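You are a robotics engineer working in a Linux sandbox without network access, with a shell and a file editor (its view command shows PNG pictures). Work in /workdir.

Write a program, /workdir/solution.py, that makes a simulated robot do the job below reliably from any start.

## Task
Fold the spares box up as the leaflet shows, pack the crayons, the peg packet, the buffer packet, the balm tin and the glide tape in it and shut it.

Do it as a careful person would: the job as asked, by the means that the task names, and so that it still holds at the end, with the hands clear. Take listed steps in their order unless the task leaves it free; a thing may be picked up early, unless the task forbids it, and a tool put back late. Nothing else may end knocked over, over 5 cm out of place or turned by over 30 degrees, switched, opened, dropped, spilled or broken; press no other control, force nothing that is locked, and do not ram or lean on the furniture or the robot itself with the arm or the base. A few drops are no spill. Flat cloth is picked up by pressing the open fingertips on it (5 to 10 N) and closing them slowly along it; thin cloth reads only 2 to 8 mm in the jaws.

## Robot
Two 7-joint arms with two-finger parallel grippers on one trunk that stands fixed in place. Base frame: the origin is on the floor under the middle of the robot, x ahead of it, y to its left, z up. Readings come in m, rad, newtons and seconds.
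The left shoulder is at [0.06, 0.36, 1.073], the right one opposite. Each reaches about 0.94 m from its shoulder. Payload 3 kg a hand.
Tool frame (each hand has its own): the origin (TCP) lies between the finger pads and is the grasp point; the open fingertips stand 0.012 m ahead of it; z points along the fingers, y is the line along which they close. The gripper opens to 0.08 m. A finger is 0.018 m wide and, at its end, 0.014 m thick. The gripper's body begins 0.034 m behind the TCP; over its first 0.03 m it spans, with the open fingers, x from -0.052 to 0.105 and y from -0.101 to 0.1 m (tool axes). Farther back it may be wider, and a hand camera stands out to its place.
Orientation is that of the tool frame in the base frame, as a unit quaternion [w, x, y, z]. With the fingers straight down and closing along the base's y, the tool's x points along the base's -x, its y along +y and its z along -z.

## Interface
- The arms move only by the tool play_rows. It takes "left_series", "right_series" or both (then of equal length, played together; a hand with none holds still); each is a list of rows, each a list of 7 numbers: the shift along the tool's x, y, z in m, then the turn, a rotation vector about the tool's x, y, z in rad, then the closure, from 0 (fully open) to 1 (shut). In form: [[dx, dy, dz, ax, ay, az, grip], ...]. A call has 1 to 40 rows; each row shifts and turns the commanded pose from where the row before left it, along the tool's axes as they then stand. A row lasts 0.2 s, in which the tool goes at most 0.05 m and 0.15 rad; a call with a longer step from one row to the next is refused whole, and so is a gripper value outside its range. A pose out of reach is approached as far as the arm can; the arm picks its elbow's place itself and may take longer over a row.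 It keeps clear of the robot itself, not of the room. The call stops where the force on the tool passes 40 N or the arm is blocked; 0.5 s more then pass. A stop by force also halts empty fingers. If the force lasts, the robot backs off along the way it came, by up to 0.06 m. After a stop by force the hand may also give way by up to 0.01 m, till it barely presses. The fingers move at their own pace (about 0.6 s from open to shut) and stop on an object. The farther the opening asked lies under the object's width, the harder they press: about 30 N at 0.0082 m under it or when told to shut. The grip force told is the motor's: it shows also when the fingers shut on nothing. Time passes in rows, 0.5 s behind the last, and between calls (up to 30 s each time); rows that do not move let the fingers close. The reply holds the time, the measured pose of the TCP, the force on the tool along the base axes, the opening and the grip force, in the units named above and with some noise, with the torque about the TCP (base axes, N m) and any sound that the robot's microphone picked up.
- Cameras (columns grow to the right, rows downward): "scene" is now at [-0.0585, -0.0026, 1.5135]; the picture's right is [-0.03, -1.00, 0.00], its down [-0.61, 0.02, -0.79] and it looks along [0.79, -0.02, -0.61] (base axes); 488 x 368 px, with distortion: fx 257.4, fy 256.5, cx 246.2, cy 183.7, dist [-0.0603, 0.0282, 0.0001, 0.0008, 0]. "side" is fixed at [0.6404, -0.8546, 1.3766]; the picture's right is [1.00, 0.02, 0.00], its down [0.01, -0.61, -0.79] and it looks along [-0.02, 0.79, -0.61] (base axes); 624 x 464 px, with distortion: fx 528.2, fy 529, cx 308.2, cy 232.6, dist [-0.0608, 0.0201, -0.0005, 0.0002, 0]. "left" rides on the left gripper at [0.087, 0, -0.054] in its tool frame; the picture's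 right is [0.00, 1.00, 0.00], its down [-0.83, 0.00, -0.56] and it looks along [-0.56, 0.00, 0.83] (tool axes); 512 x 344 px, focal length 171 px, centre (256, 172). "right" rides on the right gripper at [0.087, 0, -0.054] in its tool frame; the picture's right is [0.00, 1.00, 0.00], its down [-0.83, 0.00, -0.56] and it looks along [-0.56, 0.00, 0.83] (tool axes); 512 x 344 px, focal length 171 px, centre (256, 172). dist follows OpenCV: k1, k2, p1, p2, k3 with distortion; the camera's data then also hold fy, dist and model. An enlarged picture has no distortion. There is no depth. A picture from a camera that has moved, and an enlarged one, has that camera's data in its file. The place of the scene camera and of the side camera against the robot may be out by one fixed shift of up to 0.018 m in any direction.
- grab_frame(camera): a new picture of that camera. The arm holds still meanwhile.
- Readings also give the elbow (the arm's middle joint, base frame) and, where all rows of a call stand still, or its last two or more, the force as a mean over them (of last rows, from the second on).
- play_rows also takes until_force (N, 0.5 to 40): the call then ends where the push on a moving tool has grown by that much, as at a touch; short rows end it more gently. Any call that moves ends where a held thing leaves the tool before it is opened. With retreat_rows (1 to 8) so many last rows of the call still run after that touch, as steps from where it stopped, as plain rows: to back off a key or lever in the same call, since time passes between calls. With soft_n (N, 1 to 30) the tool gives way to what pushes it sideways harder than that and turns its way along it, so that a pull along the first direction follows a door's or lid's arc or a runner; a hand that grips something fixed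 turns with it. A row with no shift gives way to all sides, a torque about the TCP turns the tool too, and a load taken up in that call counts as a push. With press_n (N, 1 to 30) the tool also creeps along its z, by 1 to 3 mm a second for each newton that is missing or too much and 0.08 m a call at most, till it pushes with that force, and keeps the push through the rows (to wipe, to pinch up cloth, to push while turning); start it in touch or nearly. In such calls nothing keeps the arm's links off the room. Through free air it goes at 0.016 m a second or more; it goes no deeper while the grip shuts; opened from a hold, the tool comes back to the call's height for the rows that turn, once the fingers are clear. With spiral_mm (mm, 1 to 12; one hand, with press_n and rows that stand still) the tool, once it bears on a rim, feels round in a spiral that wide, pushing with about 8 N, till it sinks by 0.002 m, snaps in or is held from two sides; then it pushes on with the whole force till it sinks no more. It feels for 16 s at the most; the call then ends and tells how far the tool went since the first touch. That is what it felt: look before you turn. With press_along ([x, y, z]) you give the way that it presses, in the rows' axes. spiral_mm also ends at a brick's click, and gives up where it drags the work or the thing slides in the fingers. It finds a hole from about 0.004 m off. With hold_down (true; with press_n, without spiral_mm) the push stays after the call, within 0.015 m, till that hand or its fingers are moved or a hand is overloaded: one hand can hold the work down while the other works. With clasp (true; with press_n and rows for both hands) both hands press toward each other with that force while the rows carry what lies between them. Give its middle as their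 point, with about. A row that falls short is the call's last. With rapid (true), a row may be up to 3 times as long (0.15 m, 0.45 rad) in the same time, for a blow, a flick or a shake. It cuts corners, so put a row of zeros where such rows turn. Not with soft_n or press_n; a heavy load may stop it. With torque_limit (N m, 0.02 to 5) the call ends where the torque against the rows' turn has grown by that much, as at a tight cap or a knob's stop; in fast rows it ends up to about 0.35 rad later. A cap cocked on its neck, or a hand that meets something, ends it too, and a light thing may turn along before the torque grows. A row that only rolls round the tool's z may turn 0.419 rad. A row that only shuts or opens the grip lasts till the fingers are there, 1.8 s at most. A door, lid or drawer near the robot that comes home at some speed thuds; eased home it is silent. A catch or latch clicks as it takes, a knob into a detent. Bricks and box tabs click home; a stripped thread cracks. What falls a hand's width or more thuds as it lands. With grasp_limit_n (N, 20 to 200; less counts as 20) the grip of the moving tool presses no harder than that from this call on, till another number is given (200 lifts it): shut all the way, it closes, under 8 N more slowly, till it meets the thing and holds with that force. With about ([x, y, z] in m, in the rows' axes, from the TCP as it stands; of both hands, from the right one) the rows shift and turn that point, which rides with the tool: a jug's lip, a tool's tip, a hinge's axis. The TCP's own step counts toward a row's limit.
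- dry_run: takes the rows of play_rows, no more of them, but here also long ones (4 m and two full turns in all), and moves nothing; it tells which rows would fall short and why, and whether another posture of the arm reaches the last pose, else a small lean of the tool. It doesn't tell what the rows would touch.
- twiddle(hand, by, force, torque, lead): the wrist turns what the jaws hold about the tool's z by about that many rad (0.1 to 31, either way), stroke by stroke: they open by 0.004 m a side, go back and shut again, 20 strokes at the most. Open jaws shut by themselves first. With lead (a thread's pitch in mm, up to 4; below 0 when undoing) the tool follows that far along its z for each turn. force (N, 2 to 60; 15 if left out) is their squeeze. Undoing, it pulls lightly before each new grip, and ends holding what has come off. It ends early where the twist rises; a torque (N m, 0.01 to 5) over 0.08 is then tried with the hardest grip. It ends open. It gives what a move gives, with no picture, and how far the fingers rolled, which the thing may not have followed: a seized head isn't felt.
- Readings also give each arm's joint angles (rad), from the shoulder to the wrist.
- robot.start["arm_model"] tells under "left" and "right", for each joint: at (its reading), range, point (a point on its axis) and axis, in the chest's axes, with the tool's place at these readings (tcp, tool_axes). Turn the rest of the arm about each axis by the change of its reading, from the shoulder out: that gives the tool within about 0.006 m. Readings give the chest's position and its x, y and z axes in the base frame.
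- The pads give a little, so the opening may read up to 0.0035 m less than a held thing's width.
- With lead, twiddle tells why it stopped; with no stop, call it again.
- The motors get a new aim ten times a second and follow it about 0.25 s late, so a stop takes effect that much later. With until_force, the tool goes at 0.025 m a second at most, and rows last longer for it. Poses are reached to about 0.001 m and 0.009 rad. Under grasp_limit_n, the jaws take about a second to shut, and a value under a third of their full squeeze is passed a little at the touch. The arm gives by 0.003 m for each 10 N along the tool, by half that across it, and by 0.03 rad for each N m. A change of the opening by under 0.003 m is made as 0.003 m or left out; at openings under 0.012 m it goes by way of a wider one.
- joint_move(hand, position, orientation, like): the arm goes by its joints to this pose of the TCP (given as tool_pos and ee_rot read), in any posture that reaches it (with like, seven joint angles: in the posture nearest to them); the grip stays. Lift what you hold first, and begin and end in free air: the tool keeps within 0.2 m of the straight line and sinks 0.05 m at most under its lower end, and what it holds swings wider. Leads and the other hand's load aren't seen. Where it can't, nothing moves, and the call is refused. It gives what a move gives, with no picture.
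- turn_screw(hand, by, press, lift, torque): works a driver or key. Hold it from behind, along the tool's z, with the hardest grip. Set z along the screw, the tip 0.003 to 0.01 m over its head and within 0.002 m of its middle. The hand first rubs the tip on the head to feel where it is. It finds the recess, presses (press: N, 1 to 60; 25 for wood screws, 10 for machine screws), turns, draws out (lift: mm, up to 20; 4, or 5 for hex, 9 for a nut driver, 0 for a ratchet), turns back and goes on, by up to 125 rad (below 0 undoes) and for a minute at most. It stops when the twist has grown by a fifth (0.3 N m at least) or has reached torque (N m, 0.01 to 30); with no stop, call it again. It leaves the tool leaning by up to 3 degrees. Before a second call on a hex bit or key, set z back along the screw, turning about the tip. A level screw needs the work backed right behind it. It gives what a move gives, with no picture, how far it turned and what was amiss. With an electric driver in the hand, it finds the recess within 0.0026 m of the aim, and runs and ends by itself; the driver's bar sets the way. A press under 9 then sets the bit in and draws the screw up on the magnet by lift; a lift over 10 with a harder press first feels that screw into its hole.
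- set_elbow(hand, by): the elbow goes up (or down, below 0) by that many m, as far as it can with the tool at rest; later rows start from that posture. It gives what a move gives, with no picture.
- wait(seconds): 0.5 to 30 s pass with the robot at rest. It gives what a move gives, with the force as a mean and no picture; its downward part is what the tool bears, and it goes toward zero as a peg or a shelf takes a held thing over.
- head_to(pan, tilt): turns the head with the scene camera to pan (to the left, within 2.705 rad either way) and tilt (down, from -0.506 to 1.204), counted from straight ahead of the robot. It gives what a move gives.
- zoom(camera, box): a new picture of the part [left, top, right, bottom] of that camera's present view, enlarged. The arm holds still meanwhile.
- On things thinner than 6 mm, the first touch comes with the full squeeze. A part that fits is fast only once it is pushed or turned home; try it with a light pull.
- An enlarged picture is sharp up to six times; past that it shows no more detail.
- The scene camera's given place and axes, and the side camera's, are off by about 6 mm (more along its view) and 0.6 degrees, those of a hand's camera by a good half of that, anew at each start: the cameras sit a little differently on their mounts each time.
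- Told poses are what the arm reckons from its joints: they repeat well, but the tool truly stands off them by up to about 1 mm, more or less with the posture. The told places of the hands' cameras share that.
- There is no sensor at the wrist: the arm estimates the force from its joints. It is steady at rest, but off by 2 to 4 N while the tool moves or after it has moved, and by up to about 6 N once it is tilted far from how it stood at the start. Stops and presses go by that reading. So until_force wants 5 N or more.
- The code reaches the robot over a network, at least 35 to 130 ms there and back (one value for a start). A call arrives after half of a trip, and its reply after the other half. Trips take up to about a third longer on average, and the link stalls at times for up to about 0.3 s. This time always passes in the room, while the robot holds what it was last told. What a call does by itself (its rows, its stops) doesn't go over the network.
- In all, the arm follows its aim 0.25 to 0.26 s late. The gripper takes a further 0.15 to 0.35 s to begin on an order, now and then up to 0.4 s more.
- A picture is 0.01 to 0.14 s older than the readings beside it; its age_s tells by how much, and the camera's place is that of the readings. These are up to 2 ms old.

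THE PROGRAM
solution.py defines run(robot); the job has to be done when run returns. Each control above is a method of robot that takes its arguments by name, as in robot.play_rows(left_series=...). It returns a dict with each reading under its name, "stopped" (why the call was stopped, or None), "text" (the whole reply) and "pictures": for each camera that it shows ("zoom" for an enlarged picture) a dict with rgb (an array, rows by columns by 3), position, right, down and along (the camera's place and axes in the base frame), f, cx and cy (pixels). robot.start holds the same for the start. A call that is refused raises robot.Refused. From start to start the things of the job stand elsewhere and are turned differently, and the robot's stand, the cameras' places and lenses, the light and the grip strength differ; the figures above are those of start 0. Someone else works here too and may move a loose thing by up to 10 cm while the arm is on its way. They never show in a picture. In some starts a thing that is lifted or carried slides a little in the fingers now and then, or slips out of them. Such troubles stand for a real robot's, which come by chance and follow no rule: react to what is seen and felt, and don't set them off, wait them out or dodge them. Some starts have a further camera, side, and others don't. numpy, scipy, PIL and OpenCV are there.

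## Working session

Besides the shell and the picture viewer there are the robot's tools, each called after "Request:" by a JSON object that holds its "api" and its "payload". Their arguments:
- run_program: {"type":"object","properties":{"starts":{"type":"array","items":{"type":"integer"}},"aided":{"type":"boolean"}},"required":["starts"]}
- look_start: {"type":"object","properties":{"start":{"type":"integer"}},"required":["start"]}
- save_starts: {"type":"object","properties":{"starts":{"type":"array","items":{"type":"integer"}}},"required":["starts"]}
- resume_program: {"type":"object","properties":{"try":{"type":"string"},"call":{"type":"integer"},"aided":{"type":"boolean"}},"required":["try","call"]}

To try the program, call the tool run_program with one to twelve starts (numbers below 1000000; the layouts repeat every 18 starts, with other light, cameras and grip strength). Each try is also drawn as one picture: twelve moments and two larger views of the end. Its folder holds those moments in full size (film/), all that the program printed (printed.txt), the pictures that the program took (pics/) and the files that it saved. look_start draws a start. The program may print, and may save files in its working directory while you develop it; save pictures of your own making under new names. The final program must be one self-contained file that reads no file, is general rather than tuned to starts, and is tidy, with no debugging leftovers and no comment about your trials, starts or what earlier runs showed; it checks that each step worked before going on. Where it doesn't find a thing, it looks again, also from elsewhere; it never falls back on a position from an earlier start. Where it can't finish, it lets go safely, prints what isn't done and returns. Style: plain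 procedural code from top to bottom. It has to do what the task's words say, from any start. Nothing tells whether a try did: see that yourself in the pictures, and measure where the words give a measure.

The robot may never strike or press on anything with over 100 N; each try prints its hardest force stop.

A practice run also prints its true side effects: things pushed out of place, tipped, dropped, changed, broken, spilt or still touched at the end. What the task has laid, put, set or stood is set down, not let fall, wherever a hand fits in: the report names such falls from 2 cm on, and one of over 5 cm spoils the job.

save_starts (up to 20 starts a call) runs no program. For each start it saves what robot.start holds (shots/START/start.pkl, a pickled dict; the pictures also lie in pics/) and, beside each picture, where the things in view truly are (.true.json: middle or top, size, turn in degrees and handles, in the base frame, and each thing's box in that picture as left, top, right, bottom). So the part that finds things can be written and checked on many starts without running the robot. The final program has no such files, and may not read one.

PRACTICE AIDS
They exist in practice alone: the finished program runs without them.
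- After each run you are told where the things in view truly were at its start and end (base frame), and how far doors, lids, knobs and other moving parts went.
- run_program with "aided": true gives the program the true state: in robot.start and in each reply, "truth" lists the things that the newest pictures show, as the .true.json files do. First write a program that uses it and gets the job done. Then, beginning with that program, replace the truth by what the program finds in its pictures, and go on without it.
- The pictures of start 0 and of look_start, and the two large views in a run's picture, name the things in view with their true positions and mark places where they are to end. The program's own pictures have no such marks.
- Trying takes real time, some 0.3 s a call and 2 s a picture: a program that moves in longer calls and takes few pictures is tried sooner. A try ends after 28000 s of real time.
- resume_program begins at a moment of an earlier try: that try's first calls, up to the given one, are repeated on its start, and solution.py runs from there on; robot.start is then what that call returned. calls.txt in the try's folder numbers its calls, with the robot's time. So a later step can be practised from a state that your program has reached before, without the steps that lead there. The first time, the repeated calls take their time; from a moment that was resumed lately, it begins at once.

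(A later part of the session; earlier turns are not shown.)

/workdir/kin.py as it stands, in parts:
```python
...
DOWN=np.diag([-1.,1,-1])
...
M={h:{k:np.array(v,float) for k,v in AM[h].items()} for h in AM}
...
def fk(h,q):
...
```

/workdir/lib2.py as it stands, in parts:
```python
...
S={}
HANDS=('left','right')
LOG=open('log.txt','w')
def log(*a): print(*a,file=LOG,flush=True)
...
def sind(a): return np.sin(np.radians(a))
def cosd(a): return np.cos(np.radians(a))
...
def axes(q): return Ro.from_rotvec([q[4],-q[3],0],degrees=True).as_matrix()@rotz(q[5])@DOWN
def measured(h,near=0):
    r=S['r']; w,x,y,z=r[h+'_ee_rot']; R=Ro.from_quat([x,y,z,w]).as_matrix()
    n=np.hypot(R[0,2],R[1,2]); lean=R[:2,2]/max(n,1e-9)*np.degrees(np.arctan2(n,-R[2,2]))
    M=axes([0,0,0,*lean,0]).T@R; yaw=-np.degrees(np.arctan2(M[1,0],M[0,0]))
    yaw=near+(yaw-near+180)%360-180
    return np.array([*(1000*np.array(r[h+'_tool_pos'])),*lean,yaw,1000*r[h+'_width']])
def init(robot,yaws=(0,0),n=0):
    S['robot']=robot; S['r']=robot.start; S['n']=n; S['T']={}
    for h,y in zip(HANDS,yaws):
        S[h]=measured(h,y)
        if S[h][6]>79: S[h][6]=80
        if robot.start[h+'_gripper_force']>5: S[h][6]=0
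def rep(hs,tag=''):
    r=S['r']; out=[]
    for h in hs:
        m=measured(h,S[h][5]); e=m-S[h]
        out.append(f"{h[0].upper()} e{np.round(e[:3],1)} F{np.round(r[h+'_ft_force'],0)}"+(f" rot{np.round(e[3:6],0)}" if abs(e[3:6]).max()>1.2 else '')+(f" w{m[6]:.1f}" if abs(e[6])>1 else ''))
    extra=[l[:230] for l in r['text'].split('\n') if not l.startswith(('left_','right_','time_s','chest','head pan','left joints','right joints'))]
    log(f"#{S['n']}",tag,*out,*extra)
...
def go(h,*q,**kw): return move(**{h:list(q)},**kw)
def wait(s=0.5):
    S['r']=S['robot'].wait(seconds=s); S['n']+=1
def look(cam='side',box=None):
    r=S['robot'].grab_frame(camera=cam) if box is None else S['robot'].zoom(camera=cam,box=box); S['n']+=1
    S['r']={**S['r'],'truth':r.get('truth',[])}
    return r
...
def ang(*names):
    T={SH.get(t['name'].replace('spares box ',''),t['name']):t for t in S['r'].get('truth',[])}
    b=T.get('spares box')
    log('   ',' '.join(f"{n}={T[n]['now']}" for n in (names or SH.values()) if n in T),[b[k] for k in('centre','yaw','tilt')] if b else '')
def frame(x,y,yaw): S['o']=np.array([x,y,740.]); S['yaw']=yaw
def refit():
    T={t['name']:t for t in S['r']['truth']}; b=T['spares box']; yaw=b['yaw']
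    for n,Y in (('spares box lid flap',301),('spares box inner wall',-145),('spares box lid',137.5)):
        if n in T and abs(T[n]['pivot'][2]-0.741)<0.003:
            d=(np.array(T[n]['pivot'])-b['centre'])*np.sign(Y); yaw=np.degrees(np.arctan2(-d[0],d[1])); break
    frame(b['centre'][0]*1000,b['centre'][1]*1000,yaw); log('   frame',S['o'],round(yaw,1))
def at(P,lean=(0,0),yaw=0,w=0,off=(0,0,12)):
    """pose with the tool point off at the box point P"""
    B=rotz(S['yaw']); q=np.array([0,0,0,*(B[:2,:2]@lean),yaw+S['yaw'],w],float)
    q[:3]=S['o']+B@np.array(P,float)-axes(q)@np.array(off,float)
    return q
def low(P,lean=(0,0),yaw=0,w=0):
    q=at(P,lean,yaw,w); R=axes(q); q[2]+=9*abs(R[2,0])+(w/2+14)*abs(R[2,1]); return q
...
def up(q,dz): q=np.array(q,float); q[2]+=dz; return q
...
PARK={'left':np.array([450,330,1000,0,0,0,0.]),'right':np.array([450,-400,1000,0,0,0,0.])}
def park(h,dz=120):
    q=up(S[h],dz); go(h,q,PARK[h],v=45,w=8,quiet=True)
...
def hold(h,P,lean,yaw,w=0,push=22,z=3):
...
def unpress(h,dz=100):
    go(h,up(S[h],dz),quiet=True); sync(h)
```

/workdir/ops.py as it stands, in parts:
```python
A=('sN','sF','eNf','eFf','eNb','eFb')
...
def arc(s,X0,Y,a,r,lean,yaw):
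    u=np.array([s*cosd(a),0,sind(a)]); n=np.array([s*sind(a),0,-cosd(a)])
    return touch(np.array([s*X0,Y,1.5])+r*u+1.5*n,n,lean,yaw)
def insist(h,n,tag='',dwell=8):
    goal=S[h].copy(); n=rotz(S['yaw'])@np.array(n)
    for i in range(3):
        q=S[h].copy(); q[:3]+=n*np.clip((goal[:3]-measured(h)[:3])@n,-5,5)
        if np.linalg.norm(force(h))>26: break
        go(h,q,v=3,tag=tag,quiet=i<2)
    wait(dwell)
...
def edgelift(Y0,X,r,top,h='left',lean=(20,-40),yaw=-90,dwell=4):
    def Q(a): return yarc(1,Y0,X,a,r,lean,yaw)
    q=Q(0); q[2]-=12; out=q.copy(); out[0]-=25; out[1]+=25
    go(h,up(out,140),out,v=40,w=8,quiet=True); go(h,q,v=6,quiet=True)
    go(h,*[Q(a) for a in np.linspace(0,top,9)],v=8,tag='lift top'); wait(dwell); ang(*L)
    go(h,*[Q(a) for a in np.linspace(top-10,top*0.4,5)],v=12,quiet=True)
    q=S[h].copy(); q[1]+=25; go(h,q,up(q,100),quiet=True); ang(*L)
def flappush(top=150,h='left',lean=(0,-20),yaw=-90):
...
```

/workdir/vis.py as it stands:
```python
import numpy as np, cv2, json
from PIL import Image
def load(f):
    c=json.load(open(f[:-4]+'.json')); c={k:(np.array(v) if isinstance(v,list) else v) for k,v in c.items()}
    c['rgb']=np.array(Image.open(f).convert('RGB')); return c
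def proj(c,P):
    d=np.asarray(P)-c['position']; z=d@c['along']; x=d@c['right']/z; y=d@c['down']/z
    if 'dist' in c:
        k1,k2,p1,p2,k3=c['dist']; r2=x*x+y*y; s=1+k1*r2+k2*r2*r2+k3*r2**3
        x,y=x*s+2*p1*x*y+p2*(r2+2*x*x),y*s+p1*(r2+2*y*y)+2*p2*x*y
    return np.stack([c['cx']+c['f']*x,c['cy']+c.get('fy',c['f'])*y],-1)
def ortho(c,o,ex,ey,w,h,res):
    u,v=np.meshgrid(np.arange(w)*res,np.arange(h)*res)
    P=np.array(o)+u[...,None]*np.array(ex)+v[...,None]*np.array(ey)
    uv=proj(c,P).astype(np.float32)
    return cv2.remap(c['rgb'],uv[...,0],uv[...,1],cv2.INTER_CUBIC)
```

```bash
cd /workdir; python3 - <<'E'
from vis import *
import glob
for f in sorted(glob.glob('runs/00[2-4]_start2/pics/*.json')):
    if 'true' in f: continue
    c=json.load(open(f)); print(f[5:],c['position'],c['along'],c['f'])
E
```

```text
002_start2/pics/000_left.json [0.5792, 0.1986, 1.042] [0.5647, -0.0013, -0.8253] 171.0
002_start2/pics/000_right.json [0.387, -0.3405, 1.0692] [0.5639, -0.0006, -0.8259] 171.0
002_start2/pics/000_scene.json [-0.0654, -0.0104, 1.5017] [0.7141, -0.0754, -0.6959] 256.9
002_start2/pics/000_side.json [0.52, -1.0648, 1.6893] [0.1292, 0.7095, -0.6928] 575.8
002_start2/pics/001_zoom.json [-0.0654, -0.0104, 1.5017] [0.7141, -0.0754, -0.6959] 1169.8
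002_start2/pics/002_zoom.json [-0.0654, -0.0104, 1.5017] [0.7141, -0.0754, -0.6959] 2325.3
002_start2/pics/003_zoom.json [-0.0654, -0.0104, 1.5017] [0.7141, -0.0754, -0.6959] 2325.3
002_start2/pics/004_zoom.json [-0.0654, -0.0104, 1.5017] [0.7141, -0.0754, -0.6959] 2359.2
002_start2/pics/005_zoom.json [-0.0654, -0.0104, 1.5017] [0.7141, -0.0754, -0.6959] 2359.2
002_start2/pics/006_zoom.json [-0.0654, -0.0104, 1.5017] [0.7141, -0.0754, -0.6959] 777.3
002_start2/pics/007_zoom.json [0.52, -1.0648, 1.6893] [0.1292, 0.7095, -0.6928] 1194.0
003_start2/pics/000_left.json [0.5792, 0.1986, 1.042] [0.5647, -0.0013, -0.8253] 171.0
003_start2/pics/000_right.json [0.387, -0.3405, 1.0692] [0.5639, -0.0006, -0.8259] 171.0
003_start2/pics/000_scene.json [-0.0654, -0.0104, 1.5017] [0.7141, -0.0754, -0.6959] 256.9
003_start2/pics/000_side.json [0.52, -1.0648, 1.6893] [0.1292, 0.7095, -0.6928] 575.8
003_start2/pics/004_right.json [0.5567, -0.049, 1.0107] [0.8587, -0.0028, -0.5126] 171.0
003_start2/pics/005_zoom.json [0.5567, -0.0492, 1.0106] [0.8587, -0.0025, -0.5125] 514.9
003_start2/pics/006_zoom.json [0.5566, -0.0495, 1.0105] [0.8587, -0.0024, -0.5125] 514.9
003_start2/pics/008_right.json [0.6307, -0.0276, 1.0822] [0.1982, 0.0042, -0.9802] 171.0
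003_start2/pics/009_zoom.json [0.6307, -0.0275, 1.082] [0.1977, 0.0036, -0.9803] 257.5
004_start2/pics/000_left.json [0.5792, 0.1986, 1.042] [0.5647, -0.0013, -0.8253] 171.0
004_start2/pics/000_right.json [0.387, -0.3405, 1.0692] [0.5639, -0.0006, -0.8259] 171.0
004_start2/pics/000_scene.json [-0.0654, -0.0104, 1.5017] [0.7141, -0.0754, -0.6959] 256.9
004_start2/pics/000_side.json [0.52, -1.0648, 1.6893] [0.1292, 0.7095, -0.6928] 575.8
004_start2/pics/003_zoom.json [0.52, -1.0648, 1.6893] [0.1292, 0.7095, -0.6928] 1181.1
004_start2/pics/004_zoom.json [0.52, -1.0648, 1.6893] [0.1292, 0.7095, -0.6928] 3425.3
004_start2/pics/007_zoom.json [0.52, -1.0648, 1.6893] [0.1292, 0.7095, -0.6928] 1181.1
004_start2/pics/008_zoom.json [0.52, -1.0648, 1.6893] [0.1292, 0.7095, -0.6928] 3425.3
004_start2/pics/010_zoom.json [0.52, -1.0648, 1.6893] [0.1292, 0.7095, -0.6928] 1181.1
004_start2/pics/011_zoom.json [0.52, -1.0648, 1.6893] [0.1292, 0.7095, -0.6928] 3425.3
```

```bash
cd /workdir; cat >> ops.py <<'E'
def winglift(top=65,h='left',lean=(22,-38),yaw=-90,Y=274,r=30):
    def Q(a):
        u=np.array([-cosd(a),0,sind(a)]); n=np.array([-sind(a),0,-cosd(a)])
        return at(np.array([-92,Y,1.5])+r*u+1.5*n,lean,yaw,0,(0,-np.clip(a/40,0,1)*14,12))
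    q=Q(0); q[2]-=12; out=q.copy(); out[0]-=15; out[1]+=35
    go(h,up(out,140),out,v=40,w=8,quiet=True); go(h,q,v=6,quiet=True); ang(*L)
    for a in np.linspace(0,top,4): go(h,Q(a),v=6,tag=f'wing {a:.0f}'); ang(*L)
    wait(4)
    go(h,*[Q(a) for a in np.linspace(top-10,top*0.4,4)],v=8,quiet=True)
    q=S[h].copy(); q[1]+=25; q[0]-=15; go(h,q,up(q,80),quiet=True); ang(*L)
def wingpush(top=135,h='left',lean=(18,-10),yaw=-90,Y=262):
    def Q(a):
        if a<80:
            e=np.array([-92-42*cosd(a)-1.5*sind(a),Y,1.5+42*sind(a)-1.5*cosd(a)])
            return at(e,lean,yaw,0,(0,-14,12-min(12,e[2]-6)))
        return arc(-1,92,Y,a,31,lean,yaw)
    q=Q(20); out=q.copy(); out[0]-=12
    go(h,up(out,80),up(out,10),v=40,w=8,quiet=True); go(h,out,q,v=4,quiet=True)
    go(h,*[Q(a) for a in (30,40,50)],v=4,tag='wing 50'); ang(*L)
    go(h,*[Q(a) for a in (60,70,90,100)],*[Q(a) for a in np.linspace(110,top,4)],v=5,quiet=True)
    insist(h,[-sind(top),0,-cosd(top)],'wing top'); ang(*L)
    go(h,*[Q(a) for a in np.linspace(top,70,6)],v=8,quiet=True)
    q=S[h].copy(); q[0]-=8; go(h,q,up(q,60),quiet=True); ang(*L)
E
python3 - <<'E'
import numpy as np
exec(open('/workdir/lib2.py').read().replace("open('log.txt','w')","None"))
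print(axes([0,0,0,0,0,-90,0]).round(2))
E
cat lib2.py ops.py > solution.py; cat >> solution.py <<'E'
def run(robot):
    init(robot,(-180,0),177); frame(583.5,-129,1.0)
    go('left',at([0,380,200],(0,0),-90),quiet=True)
    hold('right',(0,165),(0,5),90,70)
    winglift(); wingpush()
    edgelift(301,-80,34,70)
    flappush()
    unpress('right',100); refit()
    hold('right',(0,-10),(0,0),90,70)
    edgelift(86.5,-84,205,88,dwell=8)
    unpress('right',130); park('right',0); park('left',0); look('side'); ang()
E
```

```text
[[-0.  1.  0.]
 [ 1.  0.  0.]
 [ 0.  0. -1.]]
```

```bash
cd /workdir; sed -i 's/(0,-np.clip(a\/40,0,1)\*14,12)/(0,np.clip(a\/40,0,1)*14,12)/; s/return at(e,lean,yaw,0,(0,-14,12-min/return at(e,lean,yaw,0,(0,14,12-min/' ops.py solution.py; grep -c "(0,14,12-min" solution.py
```

```text
1
```

Request:
{"api": "resume_program", "payload": {"try": "036_start2", "call": 177, "aided": true}}

```text
start 2: the program crashed; ended at 446 s after 15 calls; force stops 1, the hardest at 47 N; side effects: spares box lid is still touched; picture: runs/039_start2/film.png
truly, at the start (base frame, m): spares box middle [0.697, -0.125, 0.741], turned 2.0 degrees; crayons middle [0.639, 0.299, 0.749], turned 6.0 degrees; spares box inside top [0.697, -0.123, 0.743], turned 2.0 degrees; peg packet middle [0.811, 0.279, 0.75], turned -116.0 degrees; buffer packet middle [0.607, -0.393, 0.749], turned -69.0 degrees; balm tin middle [0.718, -0.372, 0.75], turned -72.0 degrees; glide tape middle [0.816, -0.428, 0.749], turned -102.0 degrees; spares box lid flap middle [0.688, 0.197, 0.741], turned to 0.0 degrees (shut 90.0, open 0.0); spares box lid middle [0.691, 0.094, 0.741], turned to 0.0 degrees (shut 90.0, open 0.0); spares box left lid wing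 middle [0.579, 0.094, 0.741], turned to 0.0 degrees (shut 90.0, open 0.0); spares box right lid wing middle [0.802, 0.101, 0.741], turned to 0.0 degrees (shut 90.0, open 0.0); spares box left front ear middle [0.578, -0.241, 0.741], turned to -0.0 degrees (shut 90.0, open 0.0); spares box back wall middle [0.694, -0.013, 0.741], turned to -0.0 degrees (shut 90.0, open 0.0); spares box left back ear middle [0.572, -0.017, 0.741], turned to 0.0 degrees (shut 90.0, open 0.0); spares box right back ear middle [0.816, -0.01, 0.741], turned to 0.0 degrees (shut 90.0, open 0.0); spares box inner wall middle [0.702, -0.294, 0.741], turned to -0.0 degrees (shut 90.0, open 0.0)
truly, at the end (base frame, m): spares box middle [0.587, -0.132, 0.742], turned 2.0 degrees; crayons middle [0.639, 0.299, 0.749], turned 6.0 degrees; spares box inside top [0.587, -0.13, 0.743], turned 2.0 degrees; peg packet middle [0.811, 0.279, 0.75], turned -116.0 degrees; buffer packet middle [0.607, -0.393, 0.749], turned -69.0 degrees; balm tin middle [0.718, -0.372, 0.75], turned -72.0 degrees; glide tape middle [0.816, -0.428, 0.749], turned -102.0 degrees; spares box back wall middle [0.583, -0.019, 0.742], turned to -0.0 degrees (shut 90.0, open 0.0); spares box lid middle [0.58, 0.088, 0.741], turned to 0.0 degrees (shut 90.0, open 0.0); spares box left lid wing middle [0.468, 0.087, 0.745], turned to 10.3 degrees (shut 90.0, open 0.0); spares box right back ear middle [0.652, -0.043, 0.767], turned to 83.3 degrees (shut 90.0, open 0.0); spares box left back ear middle [0.516, -0.048, 0.768], turned to 85.5 degrees (shut 90.0, open 0.0); spares box right lid wing middle [0.676, 0.094, 0.761], turned to 77.5 degrees (shut 90.0, open 0.0); spares box lid flap middle [0.577, 0.19, 0.742], turned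 to 0.1 degrees (shut 90.0, open 0.0); spares box right side middle [0.683, -0.129, 0.767], turned to 89.5 degrees (shut 90.0, open 0.0); spares box left side middle [0.49, -0.135, 0.767], turned to 88.8 degrees (shut 90.0, open 0.0)
truly, parts that move: spares box lid flap turns from 90 (shut) to 0 (open) degrees: 0 at the start, 0 to 0.1 on the way, 0.1 at the end; spares box lid turns from 90 (shut) to 0 (open) degrees: 0 at the start, 0 to 9.7 on the way, 0 at the end; spares box left lid wing turns from 90 (shut) to 0 (open) degrees: 0 at the start, 0 to 27.9 on the way, 10.3 at the end; spares box right lid wing turns from 90 (shut) to 0 (open) degrees: 0 at the start, 0 to 77.5 on the way, 77.5 at the end; spares box left front ear turns from 90 (shut) to 0 (open) degrees: -0 at the start, -0 to -0 on the way, -0 at the end; spares box back wall turns from 90 (shut) to 0 (open) degrees: -0 at the start, -0.1 to -0 on the way, -0 at the end; spares box left back ear turns from 90 (shut) to 0 (open) degrees: 0 at the start, 0 to 85.5 on the way, 85.5 at the end; spares box right back ear turns from 90 (shut) to 0 (open) degrees: 0 at the start, 0 to 83.3 on the way, 83.3 at the end
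stopped
```

```bash
cd /workdir; ./L 250
```

```text
runs/039_start2
#183 hold F0[-1. 1. 3.] R e[ 2.8 -0.1 9.7] F[-2. 2. 24.]
 h4=-0.0 h5=0.1 flap=0.0 wN=0.1 wF=77.5 [[0.587, -0.131, 0.742], 2.0, 0]
#186 wing 0 L e[-3.6 6.2 -0.9] F[-6. 12. -4.]
 h4=-0.1 h5=3.6 flap=0.0 wN=4.4 wF=77.5 [[0.587, -0.131, 0.742], 2.0, 0]
#187 wing 22 L e[ 0.1 5.4 -1.2] F[ 4. 11. -7.]
 h4=-0.1 h5=6.1 flap=0.0 wN=10.2 wF=77.5 [[0.588, -0.131, 0.742], 2.0, 0]
#188 wing 43 L e[-0. 4.4 -1.5] F[ 4. 10. -7.]
 h4=-0.1 h5=8.4 flap=0.0 wN=13.1 wF=77.5 [[0.589, -0.131, 0.742], 3.0, 0]
#189 wing 65 L e[-5. 4.8 -1.9] F[-8. 10. -5.]
 h4=-0.1 h5=9.7 flap=0.0 wN=19.5 wF=77.5 [[0.588, -0.131, 0.742], 2.0, 0]
#192 L e[ 6.2 -11.1 -78.5] F[-1. 1. 2.] stops so far: 1, the hardest at 47 N stopped in row 2 (r hand): the force on the tool passed its limit at 47 N (the readings are from after the stop); the commanded pose is now the measured one
```

```bash
cd /workdir; cat >> ops.py <<'E'
def nearpush3(X0,H,Y,top,h,holder,lean=(28,0),yaw=0):
    def Q(a):
        if a<85-lean[0]:
            e=np.array([-X0-H*cosd(a)-1.5*sind(a),Y,1.5+H*sind(a)-1.5*cosd(a)])
            return at(e+[0.04*(80-a),0,0],lean,yaw,0,(-9,0,-2))
        return arc(-1,X0,Y,a,H-11,lean,yaw)
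    q=Q(0); q[2]-=12; out=q.copy(); out[0]-=20
    go(h,up(out,140),out,v=40,w=8,quiet=True)
    hold(*holder)
    go(h,q,Q(0),v=4,tag='0'); ang('sN','wN','h5')
    go(h,*[Q(a) for a in (10,20,30)],v=4,tag='30'); ang('sN','wN','h5')
    go(h,*[Q(a) for a in (40,50,70,90)],v=5,tag='90'); ang('sN','wN','h5')
    go(h,*[Q(a) for a in np.linspace(100,top,5)],v=5,quiet=True)
    insist(h,[-sind(top),0,-cosd(top)],'near top'); ang('sN','wN','eNf','eNb')
    go(h,*[Q(a) for a in np.linspace(top,70,6)],v=8,quiet=True)
    q=S[h].copy(); q[0]-=20; go(h,q,up(q,80),quiet=True); ang('sN','wN','eNf','eNb')
E
cat lib2.py ops.py > solution.py; cat >> solution.py <<'E'
def run(robot):
    init(robot,(-180,0),177); frame(583.5,-129,1.0)
    go('left',at([0,380,200],(0,0),-90),quiet=True)
    nearpush3(92,42,250,135,'left',('right',(25,215),(5,0),180,60),(28,0))
    go('left',at([-100,380,170],(10,-10),-90),quiet=True); unpress('right',100); refit()
    hold('right',(0,225),(0,25),90,70)
    edgelift(301,-80,34,70)
    flappush()
    unpress('right',100); refit()
    hold('right',(0,-10),(0,0),90,70)
    edgelift(86.5,-84,205,88,dwell=8)
    unpress('right',130); park('right',0); park('left',0); look('side'); ang()
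E
```

```text
(no output)
```

Request:
{"api": "resume_program", "payload": {"try": "036_start2", "call": 177, "aided": true}}

```text
start 2: the program crashed; ended at 434 s after 3 calls; force stops 0; side effects: none; picture: runs/040_start2/film.png
truly, at the start (base frame, m): spares box middle [0.697, -0.125, 0.741], turned 2.0 degrees; crayons middle [0.639, 0.299, 0.749], turned 6.0 degrees; spares box inside top [0.697, -0.123, 0.743], turned 2.0 degrees; peg packet middle [0.811, 0.279, 0.75], turned -116.0 degrees; buffer packet middle [0.607, -0.393, 0.749], turned -69.0 degrees; balm tin middle [0.718, -0.372, 0.75], turned -72.0 degrees; glide tape middle [0.816, -0.428, 0.749], turned -102.0 degrees; spares box lid flap middle [0.688, 0.197, 0.741], turned to 0.0 degrees (shut 90.0, open 0.0); spares box lid middle [0.691, 0.094, 0.741], turned to 0.0 degrees (shut 90.0, open 0.0); spares box left lid wing middle [0.579, 0.094, 0.741], turned to 0.0 degrees (shut 90.0, open 0.0); spares box right lid wing middle [0.802, 0.101, 0.741], turned to 0.0 degrees (shut 90.0, open 0.0); spares box left front ear middle [0.578, -0.241, 0.741], turned to -0.0 degrees (shut 90.0, open 0.0); spares box back wall middle [0.694, -0.013, 0.741], turned to -0.0 degrees (shut 90.0, open 0.0); spares box left back ear middle [0.572, -0.017, 0.741], turned to 0.0 degrees (shut 90.0, open 0.0); spares box right back ear middle [0.816, -0.01, 0.741], turned to 0.0 degrees (shut 90.0, open 0.0); spares box inner wall middle [0.702, -0.294, 0.741], turned to -0.0 degrees (shut 90.0, open 0.0)
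truly, at the end (base frame, m): spares box middle [0.583, -0.129, 0.742], turned 1.0 degrees; crayons middle [0.639, 0.299, 0.749], turned 6.0 degrees; spares box inside top [0.583, -0.127, 0.743], turned 1.0 degrees; peg packet middle [0.811, 0.279, 0.75], turned -116.0 degrees; buffer packet middle [0.607, -0.393, 0.749], turned -69.0 degrees; balm tin middle [0.718, -0.372, 0.75], turned -72.0 degrees; glide tape middle [0.816, -0.428, 0.749], turned -102.0 degrees; spares box left lid wing middle [0.468, 0.092, 0.742], turned to 0.0 degrees (shut 90.0, open 0.0); spares box lid middle [0.58, 0.091, 0.741], turned to 0.0 degrees (shut 90.0, open 0.0); spares box right lid wing middle [0.676, 0.096, 0.761], turned to 77.5 degrees (shut 90.0, open 0.0); spares box back wall middle [0.581, -0.016, 0.742], turned to -0.0 degrees (shut 90.0, open 0.0); spares box right back ear middle [0.65, -0.041, 0.767], turned to 83.3 degrees (shut 90.0, open 0.0); spares box lid flap middle [0.578, 0.193, 0.742], turned to 0.0 degrees (shut 90.0, open 0.0); spares box left back ear middle [0.513, -0.044, 0.768], turned to 85.5 degrees (shut 90.0, open 0.0); spares box right side middle [0.68, -0.127, 0.767], turned to 89.5 degrees (shut 90.0, open 0.0); spares box left side middle [0.486, -0.13, 0.767], turned to 88.8 degrees (shut 90.0, open 0.0)
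truly, parts that move: spares box lid flap turns from 90 (shut) to 0 (open) degrees: 0 at the start, 0 to 0 on the way, 0 at the end; spares box lid turns from 90 (shut) to 0 (open) degrees: 0 at the start, 0 to 0 on the way, 0 at the end; spares box left lid wing turns from 90 (shut) to 0 (open) degrees: 0 at the start, 0 to 0 on the way, 0 at the end; spares box right lid wing turns from 90 (shut) to 0 (open) degrees: 0 at the start, 0 to 77.5 on the way, 77.5 at the end; spares box left front ear turns from 90 (shut) to 0 (open) degrees: -0 at the start, -0 to -0 on the way, -0 at the end; spares box back wall turns from 90 (shut) to 0 (open) degrees: -0 at the start, -0 to -0 on the way, -0 at the end; spares box left back ear turns from 90 (shut) to 0 (open) degrees: 0 at the start, 0 to 85.5 on the way, 85.5 at the end; spares box right back ear turns from 90 (shut) to 0 (open) degrees: 0 at the start, 0 to 83.3 on the way, 83.3 at the end
stopped
```

```bash
cd /workdir; ./L 250
```

```text
runs/040_start2
#180 R e[ -3.7 -19.5 117.8] F[-2. 1. 3.] rot[-0. -0. -7.] r hand out of reach, approached as far as the arm can: row 23 (row 23: joint 1 at its end (1 is at the shoulder); short by 0.02 m and 0.122 rad)
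```

```bash
cd /workdir; python3 - <<'E'
from kin import *
for k in ('at','range','point','axis'): print(k); print(M['right'][k].T)
print(M['left']['range'].T)
E
```

```text
at
[ 0.016 -0.327  0.031  2.57   0.013  0.898  0.037]
range
[[-2.862 -1.728 -2.862  0.105 -2.862 -0.576 -3.648]
 [ 2.862  1.728  2.862  3.037  2.862  3.124  2.077]]
point
[[ 0.06   0.06  -0.041  0.037  0.388  0.388  0.476]
 [-0.36  -0.36  -0.362 -0.358 -0.344 -0.344 -0.34 ]
 [ 0.     0.     0.299  0.326  0.151  0.151  0.044]]
axis
[[ 0.    -0.016 -0.321 -0.045  0.782 -0.037  0.   ]
 [ 0.     1.    -0.005  0.999  0.029  0.999  0.   ]
 [ 1.     0.     0.947 -0.01  -0.623  0.    -1.   ]]
[[-2.862 -1.728 -2.862  0.105 -2.862 -0.576 -3.648]
 [ 2.862  1.728  2.862  3.037  2.862  3.124  2.077]]
```

```bash
cd /workdir; python3 - <<'E'
from kin import *
print(M['left']['axis'].T, M['left']['at'])
for h in ('left','right'):
  for q7 in (-3.6,-2,-1,0,1,2.07):
    p,R,J,P=fk(h,[0.5,0.1,0,2.0,0,1.04,q7]); Mx=DOWN.T@R
    print(h,q7,p,R[:,2],round(np.degrees(np.arctan2(-R[1,0],-R[0,0]))))
import pickle
for s in (0,5,9):
    st=pickle.load(open(f'shots/{s}/start.pkl','rb')); print(np.array(st['arm_model']['right']['range']).T, st['right_joint angles'], st['right_tool_pos'],st['chest position'])
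E
```

```text
[[ 0.     0.186 -0.308  0.261 -0.788  0.278 -0.001]
 [ 0.     0.983  0.058  0.965  0.228  0.961  0.   ]
 [-1.     0.    -0.95  -0.025  0.571 -0.     1.   ]] [ 0.187  0.319  0.081  1.861 -0.031  0.961  0.281]
left -3.6 [0.565 0.084 1.05 ] [ 0.001 -0.001 -1.   ] 125
left -2 [0.565 0.084 1.05 ] [ 0.001 -0.001 -1.   ] -143
left -1 [0.565 0.084 1.05 ] [ 0.001 -0.001 -1.   ] -86
left 0 [0.565 0.084 1.05 ] [ 0.001 -0.001 -1.   ] -29
left 1 [0.565 0.084 1.05 ] [ 0.001 -0.001 -1.   ] 29
left 2.07 [0.565 0.084 1.05 ] [ 0.001 -0.001 -1.   ] 90
right -3.6 [ 0.565 -0.084  1.05 ] [ 0.001  0.001 -1.   ] -125
right -2 [ 0.565 -0.084  1.05 ] [ 0.001  0.001 -1.   ] 143
right -1 [ 0.565 -0.084  1.05 ] [ 0.001  0.001 -1.   ] 86
right 0 [ 0.565 -0.084  1.05 ] [ 0.001  0.001 -1.   ] 29
right 1 [ 0.565 -0.084  1.05 ] [ 0.001  0.001 -1.   ] -29
right 2.07 [ 0.565 -0.084  1.05 ] [ 0.001  0.001 -1.   ] -90
[[-2.862 -1.728 -2.862  0.105 -2.862 -0.576 -3.648]
 [ 2.862  1.728  2.862  3.037  2.862  3.124  2.077]] [0.103, -0.333, 0.141, 2.457, 0.054, 1.014, 0.209] [0.4793, -0.2522, 1.0588] [0.0, -0.0, 1.073]
[[-2.862 -1.728 -2.862  0.105 -2.862 -0.576 -3.648]
 [ 2.862  1.728  2.862  3.037  2.862  3.124  2.077]] [-0.937, -0.269, 0.019, 2.595, 0.007, 0.815, -0.923] [0.3147, -0.6937, 0.9893] [-0.0, -0.0003, 1.0729]
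[[-2.862 -1.728 -2.862  0.105 -2.862 -0.576 -3.648]
 [ 2.862  1.728  2.862  3.037  2.862  3.124  2.077]] [0.084, 0.072, -0.007, 2.094, 0.0, 0.976, 0.079] [0.6155, -0.3174, 1.0283] [-0.0001, 0.0001, 1.073]
```

```bash
cd /workdir; cat >> lib2.py <<'E'
def joints(h): return np.round(np.degrees(S['r'][h+'_joint angles'])).astype(int)
def hover(h,q,z=900):
    if S[h][2]<z-20: go(h,up(S[h],z-S[h][2]),v=40,quiet=True)
    q=np.array(q,float); q[2]=max(q[2],z); s=1 if h=='right' else -1
    wr=q[:3]-200*axes(q)[:,2]
    az=np.arctan2(s*wr[1]+360,wr[0]-60); x,y,zz,w=Ro.from_matrix(axes(q)).as_quat()
    like=[az,0.2,0,2.0,0,1.0,float(np.clip(az-s*np.radians(q[5]),-3.6,2.0))]
    S['r']=S['robot'].joint_move(hand=h,position=list(q[:3]/1000),orientation=[w,x,y,zz],like=like); S['n']+=1
    S[h][:6]=q[:6]; log('   hover',h,joints(h),np.round(measured(h,q[5])[:6]-q[:6],1),S['r']['stopped'] or '')
def park(h,dz=0): hover(h,PARK[h])
_hold=hold
def hold(h,P,lean,yaw,w=0,push=22,z=3):
    hover(h,low([P[0],P[1],130],lean,yaw,w)); _hold(h,P,lean,yaw,w,push,z)
E
sed -i 's/    go(h,up(out,140),out,v=40,w=8,quiet=True)$/    hover(h,out); go(h,out,v=40,w=8,quiet=True)/' ops.py
sed -i "s/out.append(f\"{h\[0\].upper()} e{np.round(e\[:3\],1)} F{np.round(r\[h+'_ft_force'\],0)}\"/out.append(f\"{h[0].upper()} e{np.round(e[:3],1)} F{np.round(r[h+'_ft_force'],0)} q{joints(h)}\"/" lib2.py
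cat lib2.py ops.py > solution.py; cat >> solution.py <<'E'
def run(robot):
    init(robot,(-180,0),177); frame(583.5,-129,1.0); rep(HANDS)
    nearpush3(92,42,250,135,'left',('right',(25,215),(5,0),180,60),(28,0))
    hover('left',at([-100,380,170],(10,-10),-90)); unpress('right',100); refit()
    hold('right',(0,225),(0,25),90,70)
    edgelift(301,-80,34,70)
    flappush()
    unpress('right',100); refit()
    hold('right',(0,-10),(0,0),90,70)
    edgelift(86.5,-84,205,88,dwell=8)
    unpress('right',130); park('right',0); park('left',0); look('side'); ang()
E
```

```text
(no output)
```

Request:
{"api": "resume_program", "payload": {"try": "036_start2", "call": 177, "aided": true}}

```text
start 2: the program crashed; ended at 445 s after 11 calls; force stops 0; side effects: spares box lid is still touched; spares box left dust is still touched; picture: runs/041_start2/film.png
truly, at the start (base frame, m): spares box middle [0.697, -0.125, 0.741], turned 2.0 degrees; crayons middle [0.639, 0.299, 0.749], turned 6.0 degrees; spares box inside top [0.697, -0.123, 0.743], turned 2.0 degrees; peg packet middle [0.811, 0.279, 0.75], turned -116.0 degrees; buffer packet middle [0.607, -0.393, 0.749], turned -69.0 degrees; balm tin middle [0.718, -0.372, 0.75], turned -72.0 degrees; glide tape middle [0.816, -0.428, 0.749], turned -102.0 degrees; spares box lid flap middle [0.688, 0.197, 0.741], turned to 0.0 degrees (shut 90.0, open 0.0); spares box lid middle [0.691, 0.094, 0.741], turned to 0.0 degrees (shut 90.0, open 0.0); spares box left lid wing middle [0.579, 0.094, 0.741], turned to 0.0 degrees (shut 90.0, open 0.0); spares box right lid wing middle [0.802, 0.101, 0.741], turned to 0.0 degrees (shut 90.0, open 0.0); spares box left front ear middle [0.578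, -0.241, 0.741], turned to -0.0 degrees (shut 90.0, open 0.0); spares box back wall middle [0.694, -0.013, 0.741], turned to -0.0 degrees (shut 90.0, open 0.0); spares box left back ear middle [0.572, -0.017, 0.741], turned to 0.0 degrees (shut 90.0, open 0.0); spares box right back ear middle [0.816, -0.01, 0.741], turned to 0.0 degrees (shut 90.0, open 0.0); spares box inner wall middle [0.702, -0.294, 0.741], turned to -0.0 degrees (shut 90.0, open 0.0)
truly, at the end (base frame, m): spares box middle [0.583, -0.128, 0.742], turned 1.0 degrees; crayons middle [0.639, 0.299, 0.749], turned 6.0 degrees; spares box inside top [0.583, -0.127, 0.743], turned 1.0 degrees; peg packet middle [0.811, 0.279, 0.75], turned -116.0 degrees; buffer packet middle [0.607, -0.393, 0.749], turned -69.0 degrees; balm tin middle [0.718, -0.372, 0.75], turned -72.0 degrees; glide tape middle [0.816, -0.428, 0.749], turned -102.0 degrees; spares box lid middle [0.58, 0.091, 0.741], turned to 0.0 degrees (shut 90.0, open 0.0); spares box left lid wing middle [0.475, 0.092, 0.756], turned to 48.9 degrees (shut 90.0, open 0.0); spares box right lid wing middle [0.676, 0.096, 0.761], turned to 77.5 degrees (shut 90.0, open 0.0); spares box back wall middle [0.581, -0.016, 0.741], turned to -0.0 degrees (shut 90.0, open 0.0); spares box lid flap middle [0.578, 0.193, 0.742], turned to 0.0 degrees (shut 90.0, open 0.0); spares box right back ear middle [0.65, -0.041, 0.767], turned to 83.3 degrees (shut 90.0, open 0.0); spares box left back ear middle [0.513, -0.044, 0.768], turned to 85.5 degrees (shut 90.0, open 0.0); spares box right side middle [0.68, -0.127, 0.767], turned to 89.5 degrees (shut 90.0, open 0.0); spares box left side middle [0.486, -0.13, 0.767], turned to 88.8 degrees (shut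 90.0, open 0.0)
truly, parts that move: spares box lid flap turns from 90 (shut) to 0 (open) degrees: 0 at the start, 0 to 0 on the way, 0 at the end; spares box lid turns from 90 (shut) to 0 (open) degrees: 0 at the start, 0 to 0 on the way, 0 at the end; spares box left lid wing turns from 90 (shut) to 0 (open) degrees: 0 at the start, 0 to 48.9 on the way, 48.9 at the end; spares box right lid wing turns from 90 (shut) to 0 (open) degrees: 0 at the start, 0 to 77.5 on the way, 77.5 at the end; spares box left front ear turns from 90 (shut) to 0 (open) degrees: -0 at the start, -0 to -0 on the way, -0 at the end; spares box back wall turns from 90 (shut) to 0 (open) degrees: -0 at the start, -0 to -0 on the way, -0 at the end; spares box left back ear turns from 90 (shut) to 0 (open) degrees: 0 at the start, 0 to 85.5 on the way, 85.5 at the end; spares box right back ear turns from 90 (shut) to 0 (open) degrees: 0 at the start, 0 to 83.3 on the way, 83.3 at the end
stopped
```

```bash
cd /workdir; ./L 250
```

```text
runs/041_start2
#177 L e[0. 0. 0.] F[0. 0. 1.] q[ 12 37 5 92 17 56 -173] R e[0. 0. 0.] F[0. 2. 1.] q[ 76 -81 -69 146 -68 93 45]
 hover l [-20 -4 49 155 -74 12 102] [ 0.5 0.2 -0.2 0.2 0.2 0.1] 
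 hover r [ 39 36 1 93 -6 47 -138] [ 0.5 -0.4 -0.5 -0.1 -0.3 0.1] 
#185 hold F0[-1. -1. 4.] R e[ 3.4 1.5 12.5] F[-1. -2. 23.] q[ 39 51 0 90 -6 34 -137]
#186 0 L e[-0.6 -0.6 -0.7] F[-2. 0. -2.] q[ -46 72 64 144 -131 67 112]
 sN=88.8 wN=7.1 h5=0.0 [[0.583, -0.129, 0.742], 1.0, 0]
#187 30 L e[-0.6 -0. -1.4] F[-3. 2. -5.] q[ -47 70 67 145 -128 67 110]
 sN=88.8 wN=30.6 h5=0.0 [[0.583, -0.128, 0.742], 1.0, 0]
#188 90 L e[-19.9 -0.6 -13.3] F[-4. 3. -4.] q[ -48 69 68 145 -126 67 109] l hand out of reach, approached as far as the arm can: row 5 (row 5: the arm would meet the other arm; short by 0.004 m and 0.0 rad)
```

```bash
cd /workdir; cat lib2.py ops.py > solution.py; cat >> solution.py <<'E'
def run(robot):
    init(robot,(-180,0),177); frame(583.5,-129,1.0)
    nearpush3(92,42,262,135,'left',('right',(15,212),(0,6),180,60),(17,0))
    hover('left',at([-100,380,170],(10,-10),-90)); unpress('right',100); refit()
    hold('right',(0,225),(0,25),90,70)
    edgelift(301,-80,34,70)
    flappush()
    unpress('right',100); refit()
    hold('right',(0,-10),(0,0),90,70)
    edgelift(86.5,-84,205,88,dwell=8)
    unpress('right',130); park('right',0); park('left',0); look('side'); ang()
E
```

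```text
(no output)
```

Request:
{"api": "resume_program", "payload": {"try": "036_start2", "call": 177, "aided": true}}

```text
start 2: the program crashed; ended at 444 s after 11 calls; force stops 0; side effects: spares box lid is still touched; spares box left dust is still touched; picture: runs/042_start2/film.png
truly, at the start (base frame, m): spares box middle [0.697, -0.125, 0.741], turned 2.0 degrees; crayons middle [0.639, 0.299, 0.749], turned 6.0 degrees; spares box inside top [0.697, -0.123, 0.743], turned 2.0 degrees; peg packet middle [0.811, 0.279, 0.75], turned -116.0 degrees; buffer packet middle [0.607, -0.393, 0.749], turned -69.0 degrees; balm tin middle [0.718, -0.372, 0.75], turned -72.0 degrees; glide tape middle [0.816, -0.428, 0.749], turned -102.0 degrees; spares box lid flap middle [0.688, 0.197, 0.741], turned to 0.0 degrees (shut 90.0, open 0.0); spares box lid middle [0.691, 0.094, 0.741], turned to 0.0 degrees (shut 90.0, open 0.0); spares box left lid wing middle [0.579, 0.094, 0.741], turned to 0.0 degrees (shut 90.0, open 0.0); spares box right lid wing middle [0.802, 0.101, 0.741], turned to 0.0 degrees (shut 90.0, open 0.0); spares box left front ear middle [0.578, -0.241, 0.741], turned to -0.0 degrees (shut 90.0, open 0.0); spares box back wall middle [0.694, -0.013, 0.741], turned to -0.0 degrees (shut 90.0, open 0.0); spares box left back ear middle [0.572, -0.017, 0.741], turned to 0.0 degrees (shut 90.0, open 0.0); spares box right back ear middle [0.816, -0.01, 0.741], turned to 0.0 degrees (shut 90.0, open 0.0); spares box inner wall middle [0.702, -0.294, 0.741], turned to -0.0 degrees (shut 90.0, open 0.0)
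truly, at the end (base frame, m): spares box middle [0.583, -0.129, 0.742], turned 1.0 degrees; crayons middle [0.639, 0.299, 0.749], turned 6.0 degrees; spares box inside top [0.583, -0.127, 0.743], turned 1.0 degrees; peg packet middle [0.811, 0.279, 0.75], turned -116.0 degrees; buffer packet middle [0.607, -0.393, 0.749], turned -69.0 degrees; balm tin middle [0.718, -0.372, 0.75], turned -72.0 degrees; glide tape middle [0.816, -0.428, 0.749], turned -102.0 degrees; spares box lid middle [0.58, 0.091, 0.741], turned to 0.0 degrees (shut 90.0, open 0.0); spares box left lid wing middle [0.474, 0.093, 0.756], turned to 45.0 degrees (shut 90.0, open 0.0); spares box right lid wing middle [0.676, 0.095, 0.761], turned to 77.5 degrees (shut 90.0, open 0.0); spares box back wall middle [0.581, -0.016, 0.741], turned to -0.0 degrees (shut 90.0, open 0.0); spares box lid flap middle [0.579, 0.193, 0.742], turned to 0.0 degrees (shut 90.0, open 0.0); spares box right back ear middle [0.65, -0.041, 0.767], turned to 83.3 degrees (shut 90.0, open 0.0); spares box left back ear middle [0.513, -0.044, 0.768], turned to 85.5 degrees (shut 90.0, open 0.0); spares box right side middle [0.68, -0.127, 0.767], turned to 89.5 degrees (shut 90.0, open 0.0); spares box left side middle [0.486, -0.13, 0.767], turned to 88.8 degrees (shut 90.0, open 0.0)
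truly, parts that move: spares box lid flap turns from 90 (shut) to 0 (open) degrees: 0 at the start, 0 to 0 on the way, 0 at the end; spares box lid turns from 90 (shut) to 0 (open) degrees: 0 at the start, 0 to 0 on the way, 0 at the end; spares box left lid wing turns from 90 (shut) to 0 (open) degrees: 0 at the start, 0 to 45 on the way, 45 at the end; spares box right lid wing turns from 90 (shut) to 0 (open) degrees: 0 at the start, 0 to 77.5 on the way, 77.5 at the end; spares box left front ear turns from 90 (shut) to 0 (open) degrees: -0 at the start, -0 to -0 on the way, -0 at the end; spares box back wall turns from 90 (shut) to 0 (open) degrees: -0 at the start, -0 to -0 on the way, -0 at the end; spares box left back ear turns from 90 (shut) to 0 (open) degrees: 0 at the start, 0 to 85.5 on the way, 85.5 at the end; spares box right back ear turns from 90 (shut) to 0 (open) degrees: 0 at the start, 0 to 83.3 on the way, 83.3 at the end
stopped
```

```bash
cd /workdir; ./L 250
```

```text
runs/042_start2
 hover l [ 59 -5 -29 157 -42 16 69] [-0.1 -0. -0.1 -0.1 0.2 -0.1] 
 hover r [ 36 35 3 96 4 46 -145] [ 0.7 0.4 -0.3 -0.1 -0.3 -0.2] 
#185 hold F0[-2. 2. 4.] R e[ 2.4 2.3 12.2] F[-2. 0. 24.] q[ 36 50 4 93 1 34 -144]
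#186 0 L e[-1.2 -0.5 -1.7] F[-4. 2. -4.] q[ 67 39 -40 144 -54 -17 93]
 sN=88.8 wN=11.0 h5=0.0 [[0.583, -0.129, 0.742], 1.0, 0]
#187 30 L e[-0.7 0.1 -1.8] F[-3. 0. -4.] q[ 63 33 -37 145 -57 -12 91]
 sN=88.8 wN=31.0 h5=0.0 [[0.583, -0.129, 0.742], 1.0, 0]
#188 90 L e[-24.5 -0.8 -16.8] F[-4. 1. -4.] q[ 59 30 -34 145 -58 -9 90] l hand out of reach, approached as far as the arm can: row 4 (row 4: the arm would meet the other arm; short by 0.003 m and 0.0 rad)
```

```bash
cd /workdir; cat > col.py <<'E'
from kin import *
def body(h,q):
    p,R,J,P=fk(h,q); p=p*1000; P=P*1000; A=J[3:].T; z=R[:,2]; y=R[:,1]; x=R[:,0]
    return {'upper':(P[0],P[2],62),'elbow':(P[3]-45*A[3],P[3]+45*A[3],58),'fore':(P[4]-384*A[4],P[4]-60*A[4],52),'wrist':(P[4]-45*A[5],P[4]+45*A[5],52),
      'w67':(P[4],p-210*z,48),'l7':(p-250*z,p-110*z,48),'hand':(p-65*z-72*y,p-65*z+72*y,32),'cam':(p-55*z-30*x,p-55*z+88*x,22)}
def seg(a,b,c,d):
    s=np.linspace(0,1,25)[:,None]; A=a+s*(b-a); B=c+s*(d-c)
    return np.linalg.norm(A[:,None]-B[None],axis=2).min()
def gap(ql,qr,n=2):
    L=body('left',ql); R=body('right',qr)
    return sorted((round(seg(a,b,c,d)-r-s),k,m) for k,(a,b,r) in L.items() for m,(c,d,s) in R.items())[:n]
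if __name__=='__main__':
    D=np.radians
    print(gap(D([59,30,-34,145,-58,-9,90]),D([36,50,4,93,1,34,-144]),4))
    print(gap(D([-48,69,68,145,-126,67,109]),D([39,51,0,90,-6,34,-137]),4))
    for k,v in body('left',D([59,30,-34,145,-58,-9,90])).items(): print(k,v[0].round(),v[1].round())
    for k,v in body('right',D([36,50,4,93,1,34,-144])).items(): print(k,v[0].round(),v[1].round())
E
python3 col.py
```

```text
[(27, 'l7', 'wrist'), (32, 'w67', 'wrist'), (65, 'hand', 'wrist'), (69, 'cam', 'cam')]
[(42, 'fore', 'wrist'), (47, 'l7', 'wrist'), (55, 'wrist', 'wrist'), (59, 'w67', 'wrist')]
upper [  60.  360. 1073.] [ 141.  225. 1347.]
elbow [ 191.  160. 1300.] [ 232.  235. 1325.]
fore [493. 281. 598.] [404. 228. 905.]
wrist [344. 217. 949.] [430. 218. 974.]
w67 [387. 218. 962.] [387. 130. 964.]
l7 [ 376.  130. 1003.] [415. 131. 868.]
hand [429.  59. 825.] [427. 203. 825.]
cam [460. 131. 824.] [346. 130. 791.]
upper [  60. -360. 1073.] [ 256. -218. 1276.]
elbow [ 323. -217. 1211.] [ 267. -147. 1215.]
fore [ 348. -143. 1263.] [ 492.  -10. 1005.]
wrist [547. -21. 954.] [491.  50. 960.]
w67 [519.  14. 957.] [589.  67. 964.]
l7 [ 589.   64. 1004.] [589.  76. 865.]
hand [587. 151. 826.] [591.   8. 814.]
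cam [559.  79. 810.] [677.  83. 810.]
```

```bash
cd /workdir; ls runs/042_start2/film | tail -1; python3 - <<'E'
from PIL import Image
im=Image.open('/workdir/runs/042_start2/film.png'); im.crop((0,600,1300,1000)).save('/workdir/w/a.png')
E
```

```text
11_444s.png
```

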